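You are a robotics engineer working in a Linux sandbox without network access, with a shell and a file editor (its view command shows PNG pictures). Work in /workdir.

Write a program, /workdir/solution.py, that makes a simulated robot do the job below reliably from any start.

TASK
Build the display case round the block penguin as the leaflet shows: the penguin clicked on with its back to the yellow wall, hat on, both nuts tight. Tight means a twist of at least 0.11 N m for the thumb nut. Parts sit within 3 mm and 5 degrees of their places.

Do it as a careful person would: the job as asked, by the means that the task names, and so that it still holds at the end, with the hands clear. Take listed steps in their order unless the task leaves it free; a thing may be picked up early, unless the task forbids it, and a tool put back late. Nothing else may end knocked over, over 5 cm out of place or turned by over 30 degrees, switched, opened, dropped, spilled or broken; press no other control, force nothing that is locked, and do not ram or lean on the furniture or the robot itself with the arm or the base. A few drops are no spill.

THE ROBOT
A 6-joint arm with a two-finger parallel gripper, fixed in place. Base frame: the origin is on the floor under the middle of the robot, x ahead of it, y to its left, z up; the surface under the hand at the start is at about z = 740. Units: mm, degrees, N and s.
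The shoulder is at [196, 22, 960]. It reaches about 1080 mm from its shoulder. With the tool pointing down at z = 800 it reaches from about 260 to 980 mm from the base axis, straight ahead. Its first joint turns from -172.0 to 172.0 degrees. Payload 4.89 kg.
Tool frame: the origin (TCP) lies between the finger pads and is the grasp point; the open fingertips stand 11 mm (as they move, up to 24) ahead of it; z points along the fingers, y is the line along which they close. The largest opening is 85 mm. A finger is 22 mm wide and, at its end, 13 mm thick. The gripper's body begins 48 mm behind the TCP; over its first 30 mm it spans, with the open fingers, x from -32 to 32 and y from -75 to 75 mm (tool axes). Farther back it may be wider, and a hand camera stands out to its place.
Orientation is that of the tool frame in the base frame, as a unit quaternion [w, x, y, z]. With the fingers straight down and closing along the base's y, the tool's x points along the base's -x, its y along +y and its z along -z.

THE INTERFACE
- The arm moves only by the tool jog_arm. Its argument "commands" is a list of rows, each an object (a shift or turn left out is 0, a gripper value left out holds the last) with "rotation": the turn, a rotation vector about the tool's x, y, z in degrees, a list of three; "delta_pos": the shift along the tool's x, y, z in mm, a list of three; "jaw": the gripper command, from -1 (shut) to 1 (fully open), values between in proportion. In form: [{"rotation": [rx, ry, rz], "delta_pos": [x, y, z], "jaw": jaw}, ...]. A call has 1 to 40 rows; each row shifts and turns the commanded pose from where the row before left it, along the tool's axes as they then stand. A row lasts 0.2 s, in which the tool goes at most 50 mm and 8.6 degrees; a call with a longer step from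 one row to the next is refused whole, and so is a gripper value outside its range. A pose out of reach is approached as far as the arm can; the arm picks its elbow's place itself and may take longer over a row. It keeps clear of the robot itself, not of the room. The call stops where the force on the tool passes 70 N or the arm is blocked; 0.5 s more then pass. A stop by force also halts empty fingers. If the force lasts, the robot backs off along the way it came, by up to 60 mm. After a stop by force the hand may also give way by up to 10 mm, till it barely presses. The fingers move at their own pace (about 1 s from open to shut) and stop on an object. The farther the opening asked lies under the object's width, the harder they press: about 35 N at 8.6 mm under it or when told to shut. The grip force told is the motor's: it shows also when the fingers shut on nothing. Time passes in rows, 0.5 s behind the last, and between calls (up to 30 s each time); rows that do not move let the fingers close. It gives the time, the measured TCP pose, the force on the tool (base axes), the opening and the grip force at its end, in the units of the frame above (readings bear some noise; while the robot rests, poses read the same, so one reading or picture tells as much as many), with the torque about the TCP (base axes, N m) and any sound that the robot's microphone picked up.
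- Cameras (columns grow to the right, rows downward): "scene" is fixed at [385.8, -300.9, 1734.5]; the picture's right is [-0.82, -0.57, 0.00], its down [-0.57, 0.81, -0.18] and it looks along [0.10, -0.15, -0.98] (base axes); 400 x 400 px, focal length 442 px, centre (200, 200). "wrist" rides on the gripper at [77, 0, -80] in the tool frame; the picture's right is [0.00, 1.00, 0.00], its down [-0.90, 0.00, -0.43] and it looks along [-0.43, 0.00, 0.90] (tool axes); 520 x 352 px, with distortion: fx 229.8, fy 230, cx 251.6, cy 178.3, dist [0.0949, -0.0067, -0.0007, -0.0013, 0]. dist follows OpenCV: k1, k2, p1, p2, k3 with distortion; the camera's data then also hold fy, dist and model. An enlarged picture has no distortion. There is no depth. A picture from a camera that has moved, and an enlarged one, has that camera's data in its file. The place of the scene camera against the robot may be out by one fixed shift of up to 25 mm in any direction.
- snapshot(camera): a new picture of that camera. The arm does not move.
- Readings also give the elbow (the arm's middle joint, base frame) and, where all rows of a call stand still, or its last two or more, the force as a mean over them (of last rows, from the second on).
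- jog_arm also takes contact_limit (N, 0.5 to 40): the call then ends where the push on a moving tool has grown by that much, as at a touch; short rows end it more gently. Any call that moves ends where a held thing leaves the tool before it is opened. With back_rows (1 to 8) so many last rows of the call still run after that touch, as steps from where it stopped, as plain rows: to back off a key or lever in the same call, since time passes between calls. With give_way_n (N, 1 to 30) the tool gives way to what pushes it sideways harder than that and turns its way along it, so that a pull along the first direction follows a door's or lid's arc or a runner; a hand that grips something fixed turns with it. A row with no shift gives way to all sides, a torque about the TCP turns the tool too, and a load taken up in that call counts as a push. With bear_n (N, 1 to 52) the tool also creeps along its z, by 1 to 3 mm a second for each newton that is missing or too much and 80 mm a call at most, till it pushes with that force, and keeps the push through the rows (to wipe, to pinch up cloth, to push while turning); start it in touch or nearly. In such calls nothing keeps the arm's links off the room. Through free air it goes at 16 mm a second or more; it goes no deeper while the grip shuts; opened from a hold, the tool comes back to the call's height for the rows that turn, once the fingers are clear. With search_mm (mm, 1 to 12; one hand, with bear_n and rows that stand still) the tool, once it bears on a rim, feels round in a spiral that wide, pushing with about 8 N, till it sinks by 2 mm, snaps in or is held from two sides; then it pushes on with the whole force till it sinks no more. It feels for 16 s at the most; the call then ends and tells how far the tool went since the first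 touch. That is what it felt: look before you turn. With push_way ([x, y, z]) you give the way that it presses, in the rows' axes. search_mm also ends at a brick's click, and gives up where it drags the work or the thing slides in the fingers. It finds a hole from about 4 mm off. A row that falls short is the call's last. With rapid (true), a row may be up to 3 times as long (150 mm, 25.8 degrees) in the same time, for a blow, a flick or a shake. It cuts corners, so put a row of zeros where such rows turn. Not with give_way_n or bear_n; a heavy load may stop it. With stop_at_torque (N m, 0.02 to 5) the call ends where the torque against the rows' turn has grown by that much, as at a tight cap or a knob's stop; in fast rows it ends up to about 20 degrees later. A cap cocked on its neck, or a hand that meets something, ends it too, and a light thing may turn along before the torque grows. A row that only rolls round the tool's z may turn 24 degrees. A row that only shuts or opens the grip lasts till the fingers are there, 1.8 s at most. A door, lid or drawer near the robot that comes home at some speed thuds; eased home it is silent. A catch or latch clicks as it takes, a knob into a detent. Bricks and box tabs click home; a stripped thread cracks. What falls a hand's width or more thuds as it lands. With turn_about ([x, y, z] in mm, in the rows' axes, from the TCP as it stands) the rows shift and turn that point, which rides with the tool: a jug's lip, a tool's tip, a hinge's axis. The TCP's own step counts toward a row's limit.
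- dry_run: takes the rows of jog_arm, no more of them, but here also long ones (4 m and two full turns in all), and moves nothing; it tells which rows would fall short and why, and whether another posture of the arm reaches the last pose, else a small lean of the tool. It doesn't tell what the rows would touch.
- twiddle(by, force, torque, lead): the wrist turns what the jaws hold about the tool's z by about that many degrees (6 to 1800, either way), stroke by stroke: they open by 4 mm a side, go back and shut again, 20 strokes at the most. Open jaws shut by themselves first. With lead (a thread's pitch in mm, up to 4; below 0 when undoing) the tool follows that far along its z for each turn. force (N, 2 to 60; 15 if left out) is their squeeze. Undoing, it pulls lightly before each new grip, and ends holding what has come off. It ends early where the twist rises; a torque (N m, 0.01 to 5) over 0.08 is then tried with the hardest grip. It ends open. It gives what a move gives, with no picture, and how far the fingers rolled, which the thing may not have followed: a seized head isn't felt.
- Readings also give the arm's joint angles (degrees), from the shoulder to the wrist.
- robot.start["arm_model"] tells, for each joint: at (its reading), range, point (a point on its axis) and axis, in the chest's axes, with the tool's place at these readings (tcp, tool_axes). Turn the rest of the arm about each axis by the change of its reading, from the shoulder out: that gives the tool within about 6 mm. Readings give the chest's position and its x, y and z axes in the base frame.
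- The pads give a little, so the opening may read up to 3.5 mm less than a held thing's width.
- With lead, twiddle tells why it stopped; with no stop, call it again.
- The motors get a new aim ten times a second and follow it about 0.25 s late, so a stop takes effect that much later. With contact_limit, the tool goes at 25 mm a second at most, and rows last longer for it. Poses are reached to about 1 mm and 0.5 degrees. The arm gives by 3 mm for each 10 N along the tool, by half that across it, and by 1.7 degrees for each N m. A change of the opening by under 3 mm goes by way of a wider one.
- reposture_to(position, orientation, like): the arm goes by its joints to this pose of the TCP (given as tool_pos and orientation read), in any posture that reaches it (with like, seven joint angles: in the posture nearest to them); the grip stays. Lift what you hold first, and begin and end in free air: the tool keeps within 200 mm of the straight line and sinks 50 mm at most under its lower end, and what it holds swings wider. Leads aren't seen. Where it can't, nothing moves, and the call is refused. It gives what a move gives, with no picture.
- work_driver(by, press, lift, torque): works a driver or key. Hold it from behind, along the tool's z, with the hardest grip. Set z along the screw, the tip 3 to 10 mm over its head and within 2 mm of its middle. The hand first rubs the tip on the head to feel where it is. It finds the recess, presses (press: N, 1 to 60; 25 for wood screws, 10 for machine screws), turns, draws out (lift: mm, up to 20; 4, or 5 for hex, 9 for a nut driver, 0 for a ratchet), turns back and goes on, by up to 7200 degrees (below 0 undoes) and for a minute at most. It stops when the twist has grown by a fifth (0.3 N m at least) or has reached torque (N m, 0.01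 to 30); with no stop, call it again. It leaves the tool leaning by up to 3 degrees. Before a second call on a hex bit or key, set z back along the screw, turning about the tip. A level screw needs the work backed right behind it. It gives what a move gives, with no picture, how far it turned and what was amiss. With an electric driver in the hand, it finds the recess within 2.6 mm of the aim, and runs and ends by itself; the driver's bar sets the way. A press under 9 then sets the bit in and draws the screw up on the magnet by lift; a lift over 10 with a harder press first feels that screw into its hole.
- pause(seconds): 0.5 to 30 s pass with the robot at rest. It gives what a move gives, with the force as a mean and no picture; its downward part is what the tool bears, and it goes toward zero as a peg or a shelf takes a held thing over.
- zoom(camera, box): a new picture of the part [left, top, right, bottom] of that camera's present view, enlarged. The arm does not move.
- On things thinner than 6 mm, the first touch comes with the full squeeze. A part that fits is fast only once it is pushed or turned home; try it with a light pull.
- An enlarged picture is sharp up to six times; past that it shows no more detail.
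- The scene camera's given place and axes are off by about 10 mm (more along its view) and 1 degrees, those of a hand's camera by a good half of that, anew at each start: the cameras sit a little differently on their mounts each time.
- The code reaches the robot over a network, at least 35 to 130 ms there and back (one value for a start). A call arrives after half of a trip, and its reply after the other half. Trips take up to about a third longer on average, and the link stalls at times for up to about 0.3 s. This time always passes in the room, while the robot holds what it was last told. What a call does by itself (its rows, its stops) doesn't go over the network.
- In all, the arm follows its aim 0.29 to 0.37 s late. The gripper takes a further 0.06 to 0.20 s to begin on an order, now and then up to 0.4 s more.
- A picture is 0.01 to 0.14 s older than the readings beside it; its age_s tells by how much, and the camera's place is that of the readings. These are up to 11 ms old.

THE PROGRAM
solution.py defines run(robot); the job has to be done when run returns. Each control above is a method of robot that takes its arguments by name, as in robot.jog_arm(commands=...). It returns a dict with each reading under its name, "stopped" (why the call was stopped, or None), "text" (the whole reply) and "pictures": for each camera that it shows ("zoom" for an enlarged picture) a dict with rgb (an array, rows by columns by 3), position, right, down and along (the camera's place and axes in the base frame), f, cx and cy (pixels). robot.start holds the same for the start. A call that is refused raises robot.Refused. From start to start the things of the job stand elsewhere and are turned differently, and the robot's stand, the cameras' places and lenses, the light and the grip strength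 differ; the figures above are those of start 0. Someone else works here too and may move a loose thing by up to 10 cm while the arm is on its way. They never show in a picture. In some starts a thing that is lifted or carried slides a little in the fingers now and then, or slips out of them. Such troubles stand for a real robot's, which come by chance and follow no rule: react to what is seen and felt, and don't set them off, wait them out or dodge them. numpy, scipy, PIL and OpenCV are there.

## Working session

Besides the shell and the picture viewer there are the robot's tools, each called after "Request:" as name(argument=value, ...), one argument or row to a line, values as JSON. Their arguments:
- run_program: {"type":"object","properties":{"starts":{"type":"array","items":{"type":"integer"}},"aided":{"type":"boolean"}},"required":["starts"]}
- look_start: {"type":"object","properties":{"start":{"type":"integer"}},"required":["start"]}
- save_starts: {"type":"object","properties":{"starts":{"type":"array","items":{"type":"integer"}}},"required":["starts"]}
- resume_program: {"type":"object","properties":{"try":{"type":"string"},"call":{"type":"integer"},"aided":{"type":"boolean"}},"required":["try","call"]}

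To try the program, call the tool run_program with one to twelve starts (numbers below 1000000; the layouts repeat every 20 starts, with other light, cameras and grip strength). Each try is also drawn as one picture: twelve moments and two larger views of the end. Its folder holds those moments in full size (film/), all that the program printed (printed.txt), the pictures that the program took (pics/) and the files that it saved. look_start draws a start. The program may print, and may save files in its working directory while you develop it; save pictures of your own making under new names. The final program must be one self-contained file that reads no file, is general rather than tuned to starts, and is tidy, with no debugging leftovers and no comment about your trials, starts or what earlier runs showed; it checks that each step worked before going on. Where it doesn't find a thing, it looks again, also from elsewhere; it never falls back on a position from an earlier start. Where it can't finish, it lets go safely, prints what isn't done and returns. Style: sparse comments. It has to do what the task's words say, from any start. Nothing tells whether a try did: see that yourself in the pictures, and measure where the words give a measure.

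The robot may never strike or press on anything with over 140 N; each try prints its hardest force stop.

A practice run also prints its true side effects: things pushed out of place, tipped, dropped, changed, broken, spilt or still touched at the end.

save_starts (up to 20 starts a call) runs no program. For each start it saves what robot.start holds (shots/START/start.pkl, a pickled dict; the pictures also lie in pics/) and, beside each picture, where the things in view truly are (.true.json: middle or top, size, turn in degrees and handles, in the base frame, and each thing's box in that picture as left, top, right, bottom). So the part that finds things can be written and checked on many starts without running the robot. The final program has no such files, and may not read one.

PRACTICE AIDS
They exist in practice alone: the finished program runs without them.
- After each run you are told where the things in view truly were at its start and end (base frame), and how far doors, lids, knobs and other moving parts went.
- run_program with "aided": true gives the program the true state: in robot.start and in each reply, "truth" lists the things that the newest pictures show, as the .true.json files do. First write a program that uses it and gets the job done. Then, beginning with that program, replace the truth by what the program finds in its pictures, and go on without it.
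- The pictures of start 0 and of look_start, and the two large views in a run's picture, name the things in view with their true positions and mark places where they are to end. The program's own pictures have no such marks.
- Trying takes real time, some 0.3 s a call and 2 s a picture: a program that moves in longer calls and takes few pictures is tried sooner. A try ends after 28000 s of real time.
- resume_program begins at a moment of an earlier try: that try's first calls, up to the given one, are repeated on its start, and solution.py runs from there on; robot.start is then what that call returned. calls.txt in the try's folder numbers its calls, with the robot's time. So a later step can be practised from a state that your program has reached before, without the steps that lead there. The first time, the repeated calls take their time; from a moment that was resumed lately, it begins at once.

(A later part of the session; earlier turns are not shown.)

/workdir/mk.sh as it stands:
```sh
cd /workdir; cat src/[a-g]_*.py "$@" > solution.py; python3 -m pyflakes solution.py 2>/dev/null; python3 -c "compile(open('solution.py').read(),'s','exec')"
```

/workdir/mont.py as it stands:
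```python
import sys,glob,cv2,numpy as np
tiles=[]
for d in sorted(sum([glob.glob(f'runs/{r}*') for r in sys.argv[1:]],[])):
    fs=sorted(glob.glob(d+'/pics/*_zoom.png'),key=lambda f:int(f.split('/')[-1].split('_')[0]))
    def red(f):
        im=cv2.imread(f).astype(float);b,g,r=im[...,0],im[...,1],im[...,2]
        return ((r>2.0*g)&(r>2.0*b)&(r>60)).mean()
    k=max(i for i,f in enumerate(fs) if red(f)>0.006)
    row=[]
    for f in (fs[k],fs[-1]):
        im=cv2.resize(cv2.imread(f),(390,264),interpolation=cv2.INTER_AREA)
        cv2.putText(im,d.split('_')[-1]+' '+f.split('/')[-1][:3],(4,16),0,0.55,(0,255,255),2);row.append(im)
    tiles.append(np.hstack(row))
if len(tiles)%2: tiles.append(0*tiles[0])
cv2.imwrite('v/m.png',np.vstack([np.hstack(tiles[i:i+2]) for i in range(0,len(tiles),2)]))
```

```bash
cd /workdir && sh mk.sh && awk 'length>120' solution.py | wc -l && wc -l solution.py && cp solution.py final_056.py && cp -r src src_056 && diff final_045.py solution.py | grep -c '^[<>]' && tail -3 solution.py
```

```text
0
1855 solution.py
52
        print(f'Stopped: {trouble}. Not done:', ', '.join(p.name for p in job.parts if not p.placed))
    if job.board is not None:
        job.let_go()
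```

Request:
run_program(
  starts=[125,126,127,128,129,130,131,132,133,134,135,141],
)

```text
start 125: the program ran to its end; ended at 1137 s after 384 calls; force stops 0; side effects: none; picture: runs/056_start125/film.png
truly, at the start (base frame, mm): case plinth middle [410.0, -269.0, 815.0], turned 107.0 degrees; corner post middle [276.0, -348.0, 798.0], turned -136.0 degrees; corner post middle [225.0, -396.0, 798.0], turned -136.0 degrees; acrylic pane middle [552.0, -73.0, 797.0], turned -136.0 degrees; acrylic pane middle [590.0, -113.0, 797.0], turned -136.0 degrees; acrylic pane middle [628.0, -153.0, 797.0], turned -136.0 degrees; case lid middle [372.0, -528.0, 761.0], turned 83.0 degrees; block penguin middle [488.0, -434.0, 786.0], turned 69.0 degrees; red bobble hat middle [592.0, -289.0, 760.0], turned -42.0 degrees; thumb nut middle [678.0, -252.0, 755.0], turned 56.0 degrees; thumb nut middle [466.0, -136.0, 755.0], turned 157.0 degrees; case work board middle [482.0, -289.0, 754.0], turned -136.0 degrees; case leaflet middle [694.0, -486.0, 873.0], turned -134.0 degrees
truly, at the end (base frame, mm): case plinth middle [410.0, -268.0, 815.0], turned 107.0 degrees; corner post middle [440.0, -210.0, 818.0], turned -73.0 degrees; case lid middle [410.0, -268.0, 881.0], turned -73.0 degrees; thumb nut middle [467.0, -298.0, 880.0], turned -34.0 degrees; thumb nut middle [440.0, -210.0, 880.0], turned 53.0 degrees; case work board middle [482.0, -289.0, 754.0], turned -136.0 degrees; case leaflet middle [694.0, -486.0, 873.0], turned -134.0 degrees
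The case is built.

start 126: the program ran to its end; ended at 1171 s after 427 calls; force stops 0; side effects: none; picture: runs/056_start126/film.png
truly, at the start (base frame, mm): case plinth middle [570.0, -435.0, 815.0], turned -143.0 degrees; corner post middle [354.0, -562.0, 798.0], turned -137.0 degrees; corner post middle [303.0, -609.0, 798.0], turned -137.0 degrees; acrylic pane middle [635.0, -291.0, 797.0], turned -137.0 degrees; acrylic pane middle [672.0, -331.0, 797.0], turned -137.0 degrees; acrylic pane middle [710.0, -372.0, 797.0], turned -137.0 degrees; case lid middle [493.0, -689.0, 761.0], turned 57.0 degrees; block penguin middle [269.0, -657.0, 782.0], turned -49.0 degrees; red bobble hat middle [428.0, -406.0, 758.0], turned 7.0 degrees; thumb nut middle [753.0, -409.0, 755.0], turned -50.0 degrees; thumb nut middle [598.0, -598.0, 755.0], turned -85.0 degrees
truly, at the end (base frame, mm): case plinth middle [570.0, -435.0, 815.0], turned -143.0 degrees; corner post middle [579.0, -370.0, 818.0], turned -52.0 degrees; corner post middle [506.0, -426.0, 818.0], turned -53.0 degrees; acrylic pane middle [543.0, -398.0, 817.0], turned -143.0 degrees; case lid middle [570.0, -435.0, 881.0], turned -143.0 degrees; thumb nut middle [579.0, -370.0, 880.0], turned -128.0 degrees; thumb nut middle [506.0, -426.0, 880.0], turned -155.0 degrees; case work board middle [562.0, -506.0, 754.0], turned -137.0 degrees; case leaflet middle [743.0, -758.0, 873.0], turned -134.0 degrees
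lid: the lid would not lift
The case is built.

start 127: the program ran to its end; ended at 1307 s after 482 calls; force stops 0; side effects: none; picture: runs/056_start127/film.png
truly, at the start (base frame, mm): case plinth middle [422.0, -308.0, 815.0], turned -124.0 degrees; corner post middle [240.0, -399.0, 798.0], turned -137.0 degrees; corner post middle [189.0, -446.0, 798.0], turned -137.0 degrees; acrylic pane middle [519.0, -126.0, 797.0], turned -137.0 degrees; acrylic pane middle [556.0, -167.0, 797.0], turned -137.0 degrees; acrylic pane middle [594.0, -207.0, 797.0], turned -137.0 degrees; case lid middle [365.0, -513.0, 761.0], turned -138.0 degrees; block penguin middle [224.0, -535.0, 786.0], turned 30.0 degrees; red bobble hat middle [604.0, -103.0, 760.0], turned 159.0 degrees; thumb nut middle [684.0, -251.0, 755.0], turned -84.0 degrees; black two-by-four brick middle [803.0, 204.0, 746.0], turned -135.0 degrees; black two-by-four brick middle [848.0, 112.0, 746.0], turned -133.0 degrees; black two-by-four brick middle [840.0, 169.0, 746.0], turned 43.0 degrees; black two-by-six brick middle [857.0, 257.0, 746.0], turned 47.0 degrees; black two-by-four brick middle [899.0, 155.0, 746.0], turned 41.0 degrees
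truly, at the end (base frame, mm): case plinth middle [422.0, -308.0, 815.0], turned -124.0 degrees; corner post middle [411.0, -244.0, 818.0], turned 144.0 degrees; corner post middle [359.0, -320.0, 818.0], turned 146.0 degrees; acrylic pane middle [385.0, -282.0, 817.0], turned -124.0 degrees; acrylic pane middle [396.0, -346.0, 817.0], turned -34.0 degrees; case lid middle [422.0, -309.0, 881.0], turned 56.0 degrees; block penguin middle [419.0, -306.0, 811.0], turned -125.0 degrees; thumb nut middle [411.0, -244.0, 880.0], turned 147.0 degrees; thumb nut middle [358.0, -320.0, 880.0], turned 177.0 degrees; case work board middle [447.0, -343.0, 754.0], turned -137.0 degrees; case leaflet middle [643.0, -587.0, 873.0], turned -129.0 degrees
The case is built.

start 128: the program ran to its end; ended at 1246 s after 450 calls; force stops 0; side effects: none; picture: runs/056_start128/film.png
truly, at the start (base frame, mm): case plinth middle [434.0, -372.0, 815.0], turned -30.0 degrees; corner post middle [284.0, -489.0, 798.0], turned -138.0 degrees; corner post middle [232.0, -537.0, 798.0], turned -138.0 degrees; acrylic pane middle [566.0, -220.0, 797.0], turned -138.0 degrees; acrylic pane middle [603.0, -261.0, 797.0], turned -138.0 degrees; acrylic pane middle [640.0, -301.0, 797.0], turned -138.0 degrees; case lid middle [285.0, -615.0, 761.0], turned 47.0 degrees; block penguin middle [379.0, -687.0, 786.0], turned 149.0 degrees; red bobble hat middle [709.0, -301.0, 760.0], turned -30.0 degrees; thumb nut middle [484.0, -566.0, 755.0], turned 136.0 degrees; thumb nut middle [627.0, -392.0, 755.0], turned -130.0 degrees; folded yellow t-shirt middle [117.0, -760.0, 771.0], turned -134.0 degrees; folded yellow t-shirt middle [127.0, -764.0, 750.0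], turned -136.0 degrees; case work board middle [492.0, -435.0, 754.0], turned -138.0 degrees
truly, at the end (base frame, mm): case plinth middle [434.0, -373.0, 815.0], turned -29.0 degrees; corner post middle [452.0, -435.0, 818.0], turned -120.0 degrees; acrylic pane middle [474.0, -395.0, 817.0], turned -119.0 degrees; case lid middle [435.0, -373.0, 881.0], turned -29.0 degrees; thumb nut middle [452.0, -435.0, 880.0], turned 19.0 degrees; thumb nut middle [372.0, -390.0, 880.0], turned 111.0 degrees; case work board middle [492.0, -435.0, 754.0], turned -138.0 degrees; case leaflet middle [622.0, -738.0, 873.0], turned -137.0 degrees
hat: the hat is not seen where it was
right post: stopped in row 15: the held thing left the tool; the commanded pose is now the measured one
The case is built.

start 129: the program ran to its end; ended at 1132 s after 408 calls; force stops 0; side effects: none; picture: runs/056_start129/film.png
truly, at the start (base frame, mm): case plinth middle [413.0, -454.0, 815.0], turned -48.0 degrees; corner post middle [309.0, -546.0, 798.0], turned -134.0 degrees; corner post middle [261.0, -596.0, 798.0], turned -134.0 degrees; acrylic pane middle [576.0, -261.0, 797.0], turned -134.0 degrees; acrylic pane middle [615.0, -299.0, 797.0], turned -134.0 degrees; acrylic pane middle [655.0, -338.0, 797.0], turned -134.0 degrees; case lid middle [460.0, -687.0, 761.0], turned -49.0 degrees; block penguin middle [413.0, -794.0, 786.0], turned -70.0 degrees; red bobble hat middle [695.0, -405.0, 760.0], turned -132.0 degrees; thumb nut middle [668.0, -212.0, 755.0], turned -90.0 degrees; thumb nut middle [512.0, -277.0, 755.0], turned -124.0 degrees
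truly, at the end (base frame, mm): case plinth middle [413.0, -454.0, 815.0], turned -48.0 degrees; corner post middle [348.0, -451.0, 818.0], turned -48.0 degrees; acrylic pane middle [383.0, -419.0, 817.0], turned -138.0 degrees; case lid middle [414.0, -454.0, 881.0], turned -138.0 degrees; thumb nut middle [348.0, -451.0, 880.0], turned 138.0 degrees; thumb nut middle [410.0, -519.0, 880.0], turned 114.0 degrees; case work board middle [514.0, -480.0, 754.0], turned -134.0 degrees; case leaflet middle [715.0, -704.0, 873.0], turned -134.0 degrees
The case is built.

start 130: the program ran to its end; ended at 1627 s after 620 calls; force stops 0; side effects: none; picture: runs/056_start130/film.png
truly, at the start (base frame, mm): case plinth middle [481.0, -509.0, 815.0], turned -135.0 degrees; corner post middle [315.0, -612.0, 798.0], turned -135.0 degrees; corner post middle [265.0, -661.0, 798.0], turned -135.0 degrees; acrylic pane middle [584.0, -330.0, 797.0], turned -135.0 degrees; acrylic pane middle [623.0, -369.0, 797.0], turned -135.0 degrees; acrylic pane middle [662.0, -408.0, 797.0], turned -135.0 degrees; case lid middle [383.0, -728.0, 761.0], turned -175.0 degrees; block penguin middle [535.0, -638.0, 786.0], turned -121.0 degrees; red bobble hat middle [742.0, -483.0, 760.0], turned -57.0 degrees; thumb nut middle [354.0, -531.0, 755.0], turned 19.0 degrees; thumb nut middle [629.0, -491.0, 755.0], turned -95.0 degrees
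truly, at the end (base frame, mm): case plinth middle [480.0, -510.0, 815.0], turned -135.0 degrees; case lid middle [480.0, -510.0, 881.0], turned 46.0 degrees; thumb nut middle [480.0, -445.0, 880.0], turned -127.0 degrees; thumb nut middle [415.0, -510.0, 880.0], turned 107.0 degrees; case work board middle [520.0, -548.0, 754.0], turned -135.0 degrees
hat: the hat is not seen where it was
hat: stopped in row 7: the held thing left the tool; the commanded pose is now the measured one
lid: stopped in row 8: the held thing left the tool; the commanded pose is now the measured one
lid: stopped in row 8: the held thing left the tool; the commanded pose is now the measured one
left nut: the left nut slipped out
The case is built.

start 131: the program ran to its end; ended at 1309 s after 494 calls; force stops 0; side effects: none; picture: runs/056_start131/film.png
truly, at the start (base frame, mm): case plinth middle [642.0, -348.0, 815.0], turned 130.0 degrees; corner post middle [395.0, -384.0, 798.0], turned -136.0 degrees; corner post middle [345.0, -432.0, 798.0], turned -136.0 degrees; acrylic pane middle [671.0, -108.0, 797.0], turned -136.0 degrees; acrylic pane middle [709.0, -148.0, 797.0], turned -136.0 degrees; acrylic pane middle [747.0, -187.0, 797.0], turned -136.0 degrees; case lid middle [410.0, -513.0, 761.0], turned 5.0 degrees; block penguin middle [469.0, -329.0, 786.0], turned -38.0 degrees; red bobble hat middle [567.0, -482.0, 760.0], turned 122.0 degrees; thumb nut middle [516.0, -206.0, 755.0], turned 133.0 degrees; thumb nut middle [649.0, -84.0, 755.0], turned -125.0 degrees; case work board middle [602.0, -325.0, 754.0], turned -136.0 degrees
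truly, at the end (base frame, mm): case plinth middle [645.0, -348.0, 815.0], turned 132.0 degrees; corner post middle [710.0, -352.0, 818.0], turned -49.0 degrees; corner post middle [648.0, -283.0, 818.0], turned -47.0 degrees; acrylic pane middle [679.0, -318.0, 817.0], turned -48.0 degrees; acrylic pane middle [614.0, -314.0, 817.0], turned 42.0 degrees; acrylic pane middle [675.0, -383.0, 817.0], turned 41.0 degrees; case lid middle [645.0, -349.0, 881.0], turned -138.0 degrees; block penguin middle [647.0, -345.0, 811.0], turned 132.0 degrees; thumb nut middle [709.0, -352.0, 880.0], turned 14.0 degrees; thumb nut middle [648.0, -283.0, 880.0], turned 45.0 degrees; case work board middle [602.0, -325.0, 754.0], turned -136.0 degrees; case leaflet middle [830.0, -553.0, 873.0], turned -125.0 degrees
The case is built.

start 132: the program ran to its end; ended at 1242 s after 451 calls; force stops 0; side effects: none; picture: runs/056_start132/film.png
truly, at the start (base frame, mm): case plinth middle [557.0, -423.0, 815.0], turned 43.0 degrees; corner post middle [391.0, -546.0, 798.0], turned -135.0 degrees; corner post middle [342.0, -595.0, 798.0], turned -135.0 degrees; acrylic pane middle [659.0, -262.0, 797.0], turned -135.0 degrees; acrylic pane middle [698.0, -300.0, 797.0], turned -135.0 degrees; acrylic pane middle [737.0, -339.0, 797.0], turned -135.0 degrees; case lid middle [643.0, -568.0, 761.0], turned 64.0 degrees; block penguin middle [294.0, -536.0, 782.0], turned -143.0 degrees; red bobble hat middle [722.0, -203.0, 760.0], turned 8.0 degrees; thumb nut middle [711.0, -423.0, 755.0], turned -78.0 degrees; thumb nut middle [778.0, -243.0, 755.0], turned -164.0 degrees; case work board middle [596.0, -480.0, 754.0], turned -135.0 degrees
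truly, at the end (base frame, mm): case plinth middle [557.0, -423.0, 815.0], turned 44.0 degrees; corner post middle [623.0, -424.0, 818.0], turned -47.0 degrees; acrylic pane middle [591.0, -390.0, 817.0], turned -46.0 degrees; case lid middle [558.0, -423.0, 881.0], turned 44.0 degrees; thumb nut middle [623.0, -424.0, 880.0], turned -107.0 degrees; thumb nut middle [556.0, -488.0, 880.0], turned 119.0 degrees; case work board middle [596.0, -480.0, 754.0], turned -135.0 degrees; case leaflet middle [770.0, -743.0, 873.0], turned -142.0 degrees
right nut: the right nut is not seen where it was
The case is built.

start 133: the program ran to its end; ended at 1079 s after 379 calls; force stops 0; side effects: none; picture: runs/056_start133/film.png
truly, at the start (base frame, mm): case plinth middle [584.0, -408.0, 815.0], turned -136.0 degrees; corner post middle [416.0, -507.0, 798.0], turned -136.0 degrees; corner post middle [365.0, -555.0, 798.0], turned -136.0 degrees; acrylic pane middle [692.0, -231.0, 797.0], turned -136.0 degrees; acrylic pane middle [730.0, -271.0, 797.0], turned -136.0 degrees; acrylic pane middle [768.0, -311.0, 797.0], turned -136.0 degrees; case lid middle [547.0, -641.0, 761.0], turned -151.0 degrees; block penguin middle [682.0, -567.0, 786.0], turned -86.0 degrees; red bobble hat middle [759.0, -181.0, 760.0], turned -43.0 degrees; thumb nut middle [712.0, -455.0, 755.0], turned -151.0 degrees; thumb nut middle [619.0, -238.0, 755.0], turned -88.0 degrees; case work board middle [622.0, -448.0, 754.0], turned -136.0 degrees
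truly, at the end (base frame, mm): case plinth middle [584.0, -408.0, 815.0], turned -137.0 degrees; corner post middle [586.0, -343.0, 818.0], turned -49.0 degrees; corner post middle [519.0, -407.0, 818.0], turned -46.0 degrees; case lid middle [584.0, -408.0, 881.0], turned 44.0 degrees; thumb nut middle [519.0, -406.0, 880.0], turned -61.0 degrees; thumb nut middle [585.0, -343.0, 880.0], turned -165.0 degrees; case work board middle [622.0, -448.0, 754.0], turned -136.0 degrees; case leaflet middle [889.0, -610.0, 873.0], turned -138.0 degrees
The case is built.

start 134: the program ran to its end; ended at 1141 s after 409 calls; force stops 0; side effects: none; picture: runs/056_start134/film.png
truly, at the start (base frame, mm): case plinth middle [474.0, -526.0, 815.0], turned 149.0 degrees; corner post middle [244.0, -470.0, 798.0], turned -135.0 degrees; corner post middle [194.0, -520.0, 798.0], turned -135.0 degrees; acrylic pane middle [514.0, -189.0, 797.0], turned -135.0 degrees; acrylic pane middle [553.0, -227.0, 797.0], turned -135.0 degrees; acrylic pane middle [591.0, -266.0, 797.0], turned -135.0 degrees; case lid middle [310.0, -657.0, 761.0], turned 155.0 degrees; block penguin middle [352.0, -308.0, 786.0], turned 144.0 degrees; red bobble hat middle [537.0, -354.0, 760.0], turned 131.0 degrees; thumb nut middle [294.0, -365.0, 755.0], turned 38.0 degrees; thumb nut middle [671.0, -378.0, 755.0], turned 62.0 degrees; folded yellow t-shirt middle [81.0, -725.0, 771.0], turned -134.0 degrees; folded yellow t-shirt middle [91.0, -729.0, 750.0], turned -136.0 degrees
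truly, at the end (base frame, mm): case plinth middle [474.0, -526.0, 815.0], turned 148.0 degrees; corner post middle [459.0, -462.0, 818.0], turned -32.0 degrees; acrylic pane middle [435.0, -502.0, 817.0], turned -122.0 degrees; case lid middle [474.0, -526.0, 881.0], turned 58.0 degrees; thumb nut middle [537.0, -511.0, 880.0], turned -48.0 degrees; thumb nut middle [459.0, -462.0, 880.0], turned -30.0 degrees; case work board middle [449.0, -407.0, 754.0], turned -135.0 degrees; case leaflet middle [701.0, -605.0, 873.0], turned -129.0 degrees
right nut: the right nut is not seen where it was
The case is built.

start 135: the program ran to its end; ended at 1171 s after 435 calls; force stops 0; side effects: none; picture: runs/056_start135/film.png
truly, at the start (base frame, mm): case plinth middle [420.0, -262.0, 815.0], turned -136.0 degrees; corner post middle [253.0, -362.0, 798.0], turned -136.0 degrees; corner post middle [203.0, -411.0, 798.0], turned -136.0 degrees; acrylic pane middle [525.0, -84.0, 797.0], turned -136.0 degrees; acrylic pane middle [564.0, -123.0, 797.0], turned -136.0 degrees; acrylic pane middle [602.0, -162.0, 797.0], turned -136.0 degrees; case lid middle [336.0, -531.0, 761.0], turned 49.0 degrees; block penguin middle [277.0, -313.0, 786.0], turned 141.0 degrees; red bobble hat middle [661.0, -332.0, 758.0], turned -54.0 degrees; thumb nut middle [626.0, -276.0, 755.0], turned -24.0 degrees; thumb nut middle [500.0, -157.0, 755.0], turned -45.0 degrees; folded yellow t-shirt middle [117.0, -618.0, 771.0], turned -134.0 degrees; folded yellow t-shirt middle [127.0, -623.0, 750.0], turned -136.0 degrees; crumpled yellow t-shirt middle [319.0, -796.0, 773.0]; case work board middle [458.0, -301.0, 754.0], turned -136.0 degrees
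truly, at the end (base frame, mm): case plinth middle [421.0, -261.0, 815.0], turned -136.0 degrees; corner post middle [422.0, -196.0, 818.0], turned -47.0 degrees; corner post middle [355.0, -261.0, 818.0], turned -45.0 degrees; acrylic pane middle [388.0, -229.0, 817.0], turned -136.0 degrees; acrylic pane middle [388.0, -293.0, 817.0], turned 134.0 degrees; case lid middle [421.0, -261.0, 881.0], turned -46.0 degrees; block penguin middle [418.0, -258.0, 811.0], turned -136.0 degrees; thumb nut middle [422.0, -196.0, 880.0], turned -102.0 degrees; thumb nut middle [355.0, -260.0, 880.0], turned -15.0 degrees; case work board middle [459.0, -301.0, 754.0], turned -136.0 degrees
lid: stopped in row 8: the held thing left the tool; the commanded pose is now the measured one
The case is built.

start 141: the program ran to its end; ended at 1081 s after 379 calls; force stops 0; side effects: none; picture: runs/056_start141/film.png
truly, at the start (base frame, mm): case plinth middle [467.0, -387.0, 815.0], turned -56.0 degrees; corner post middle [345.0, -496.0, 798.0], turned -139.0 degrees; corner post middle [292.0, -542.0, 798.0], turned -139.0 degrees; acrylic pane middle [634.0, -234.0, 797.0], turned -139.0 degrees; acrylic pane middle [670.0, -275.0, 797.0], turned -139.0 degrees; acrylic pane middle [706.0, -317.0, 797.0], turned -139.0 degrees; case lid middle [390.0, -664.0, 761.0], turned 116.0 degrees; block penguin middle [627.0, -518.0, 786.0], turned -21.0 degrees; red bobble hat middle [586.0, -636.0, 757.0], turned 130.0 degrees; thumb nut middle [438.0, -519.0, 755.0], turned 51.0 degrees; thumb nut middle [732.0, -491.0, 755.0], turned -18.0 degrees; case work board middle [554.0, -447.0, 754.0], turned -139.0 degrees
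truly, at the end (base frame, mm): case plinth middle [467.0, -387.0, 815.0], turned -55.0 degrees; corner post middle [403.0, -375.0, 818.0], turned -54.0 degrees; corner post middle [456.0, -451.0, 818.0], turned -56.0 degrees; acrylic pane middle [430.0, -413.0, 817.0], turned 125.0 degrees; acrylic pane middle [494.0, -425.0, 817.0], turned 35.0 degrees; acrylic pane middle [441.0, -349.0, 817.0], turned 34.0 degrees; case lid middle [468.0, -387.0, 881.0], turned 35.0 degrees; block penguin middle [464.0, -389.0, 811.0], turned -55.0 degrees; thumb nut middle [456.0, -451.0, 880.0], turned -54.0 degrees; thumb nut middle [403.0, -375.0, 880.0], turned -24.0 degrees; case work board middle [554.0, -447.0, 754.0], turned -139.0 degrees; case leaflet middle [777.0, -671.0, 873.0], turned -138.0 degrees
The case is built.
```

```bash
cd /workdir && export OMP_NUM_THREADS=1 && cmp solution.py final_056.py && echo same && python3 mont.py 056 && ls -la v/m.png
```

```text
same
-rw-r--r-- 1 agent agent 3164753 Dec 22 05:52 v/m.png
```

View /workdir/v/m.png

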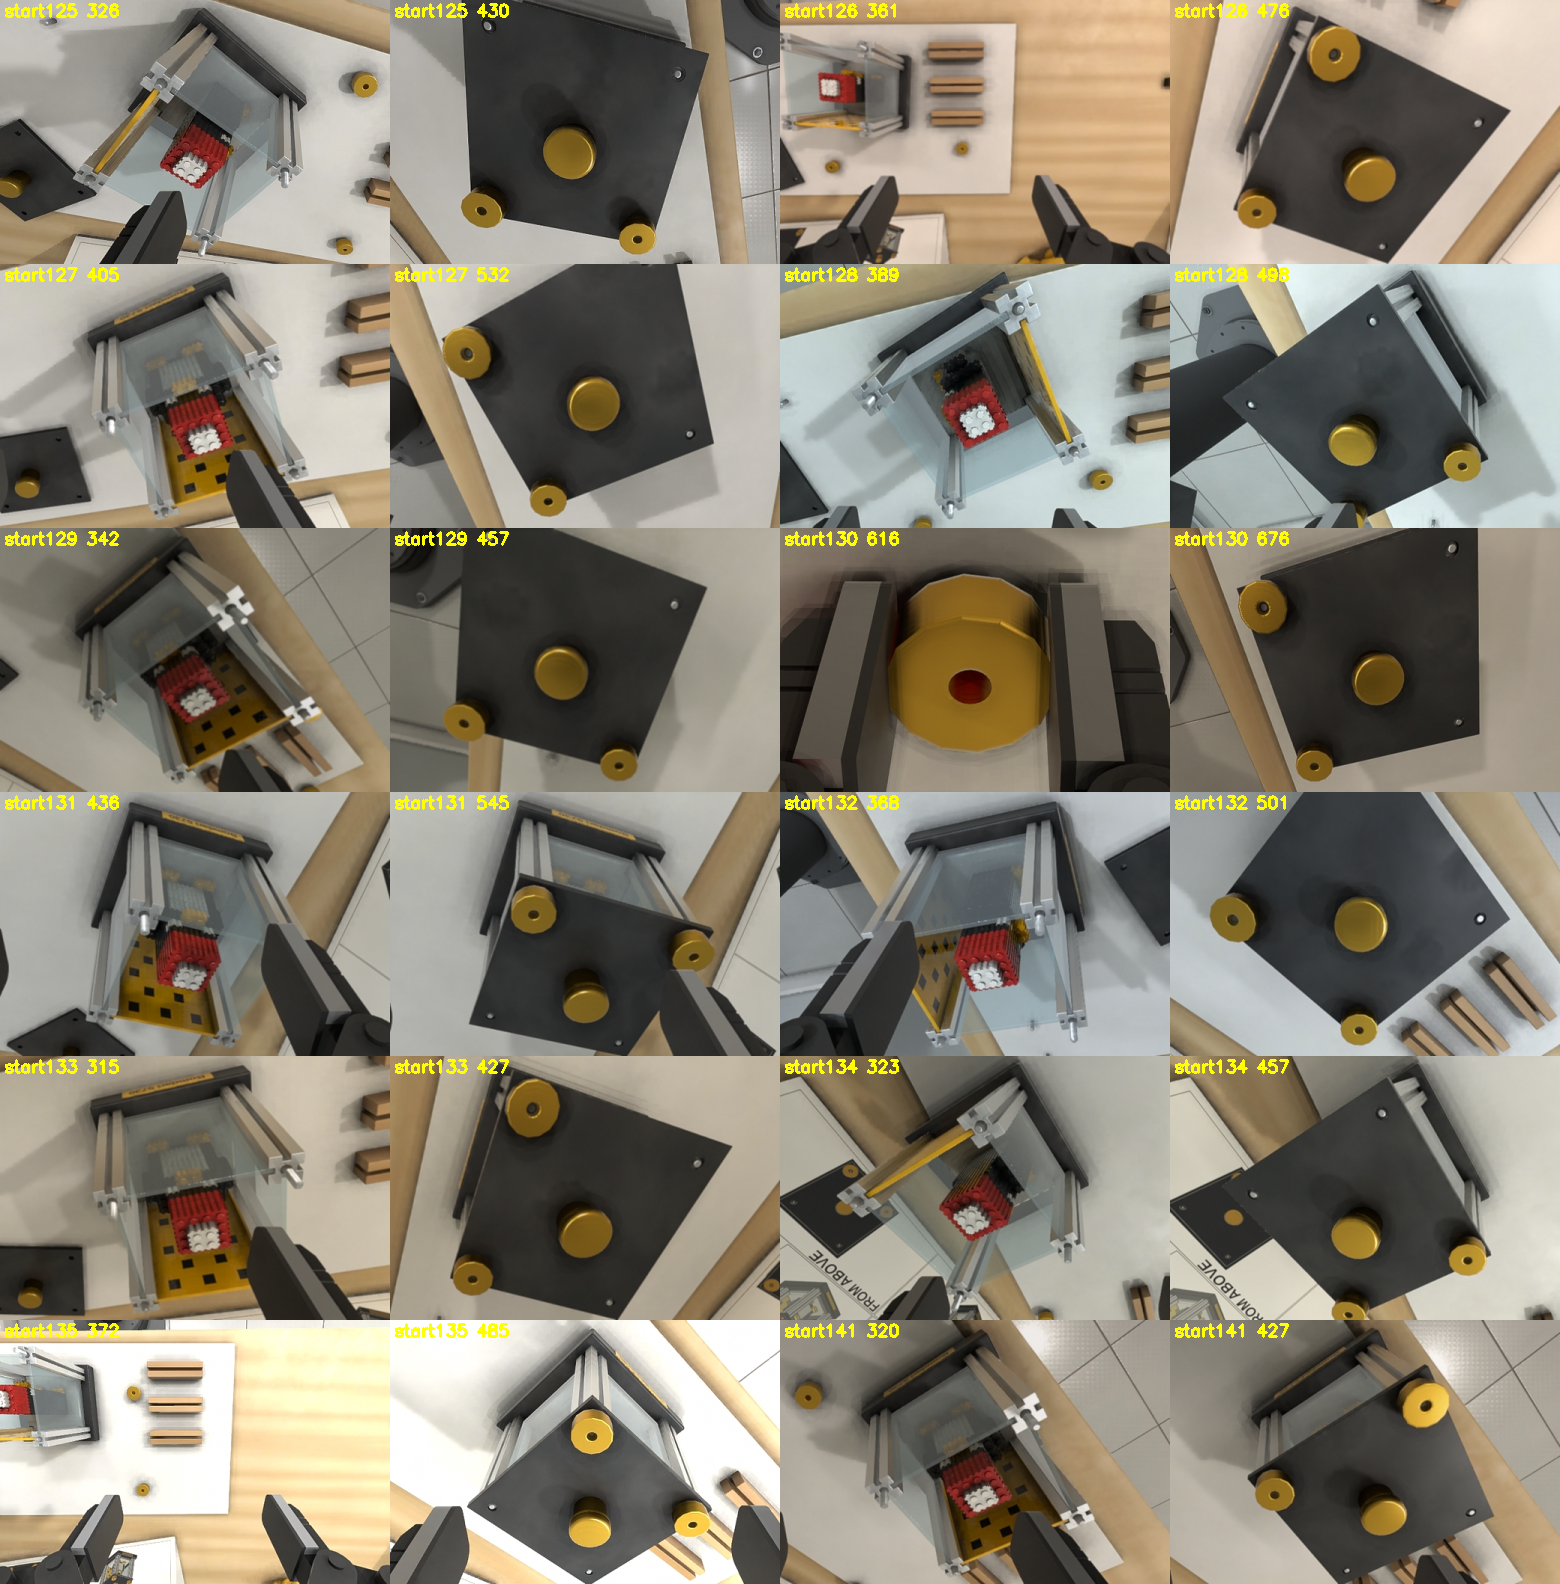

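```bash
cd /workdir && cat mont.py && ls -d */ | head -50 && ls tries | tail -15
```

```text
import sys,glob,cv2,numpy as np
tiles=[]
for d in sorted(sum([glob.glob(f'runs/{r}*') for r in sys.argv[1:]],[])):
    fs=sorted(glob.glob(d+'/pics/*_zoom.png'),key=lambda f:int(f.split('/')[-1].split('_')[0]))
    def red(f):
        im=cv2.imread(f).astype(float);b,g,r=im[...,0],im[...,1],im[...,2]
        return ((r>2.0*g)&(r>2.0*b)&(r>60)).mean()
    k=max(i for i,f in enumerate(fs) if red(f)>0.006)
    row=[]
    for f in (fs[k],fs[-1]):
        im=cv2.resize(cv2.imread(f),(390,264),interpolation=cv2.INTER_AREA)
        cv2.putText(im,d.split('_')[-1]+' '+f.split('/')[-1][:3],(4,16),0,0.55,(0,255,255),2);row.append(im)
    tiles.append(np.hstack(row))
if len(tiles)%2: tiles.append(0*tiles[0])
cv2.imwrite('v/m.png',np.vstack([np.hstack(tiles[i:i+2]) for i in range(0,len(tiles),2)]))
pics/
runs/
shots/
src/
src_019/
src_023/
src_026/
src_028/
src_038/
src_045/
src_051/
src_056/
src_old/
start0/
v/ls: cannot access 'tries': No such file or directory
```

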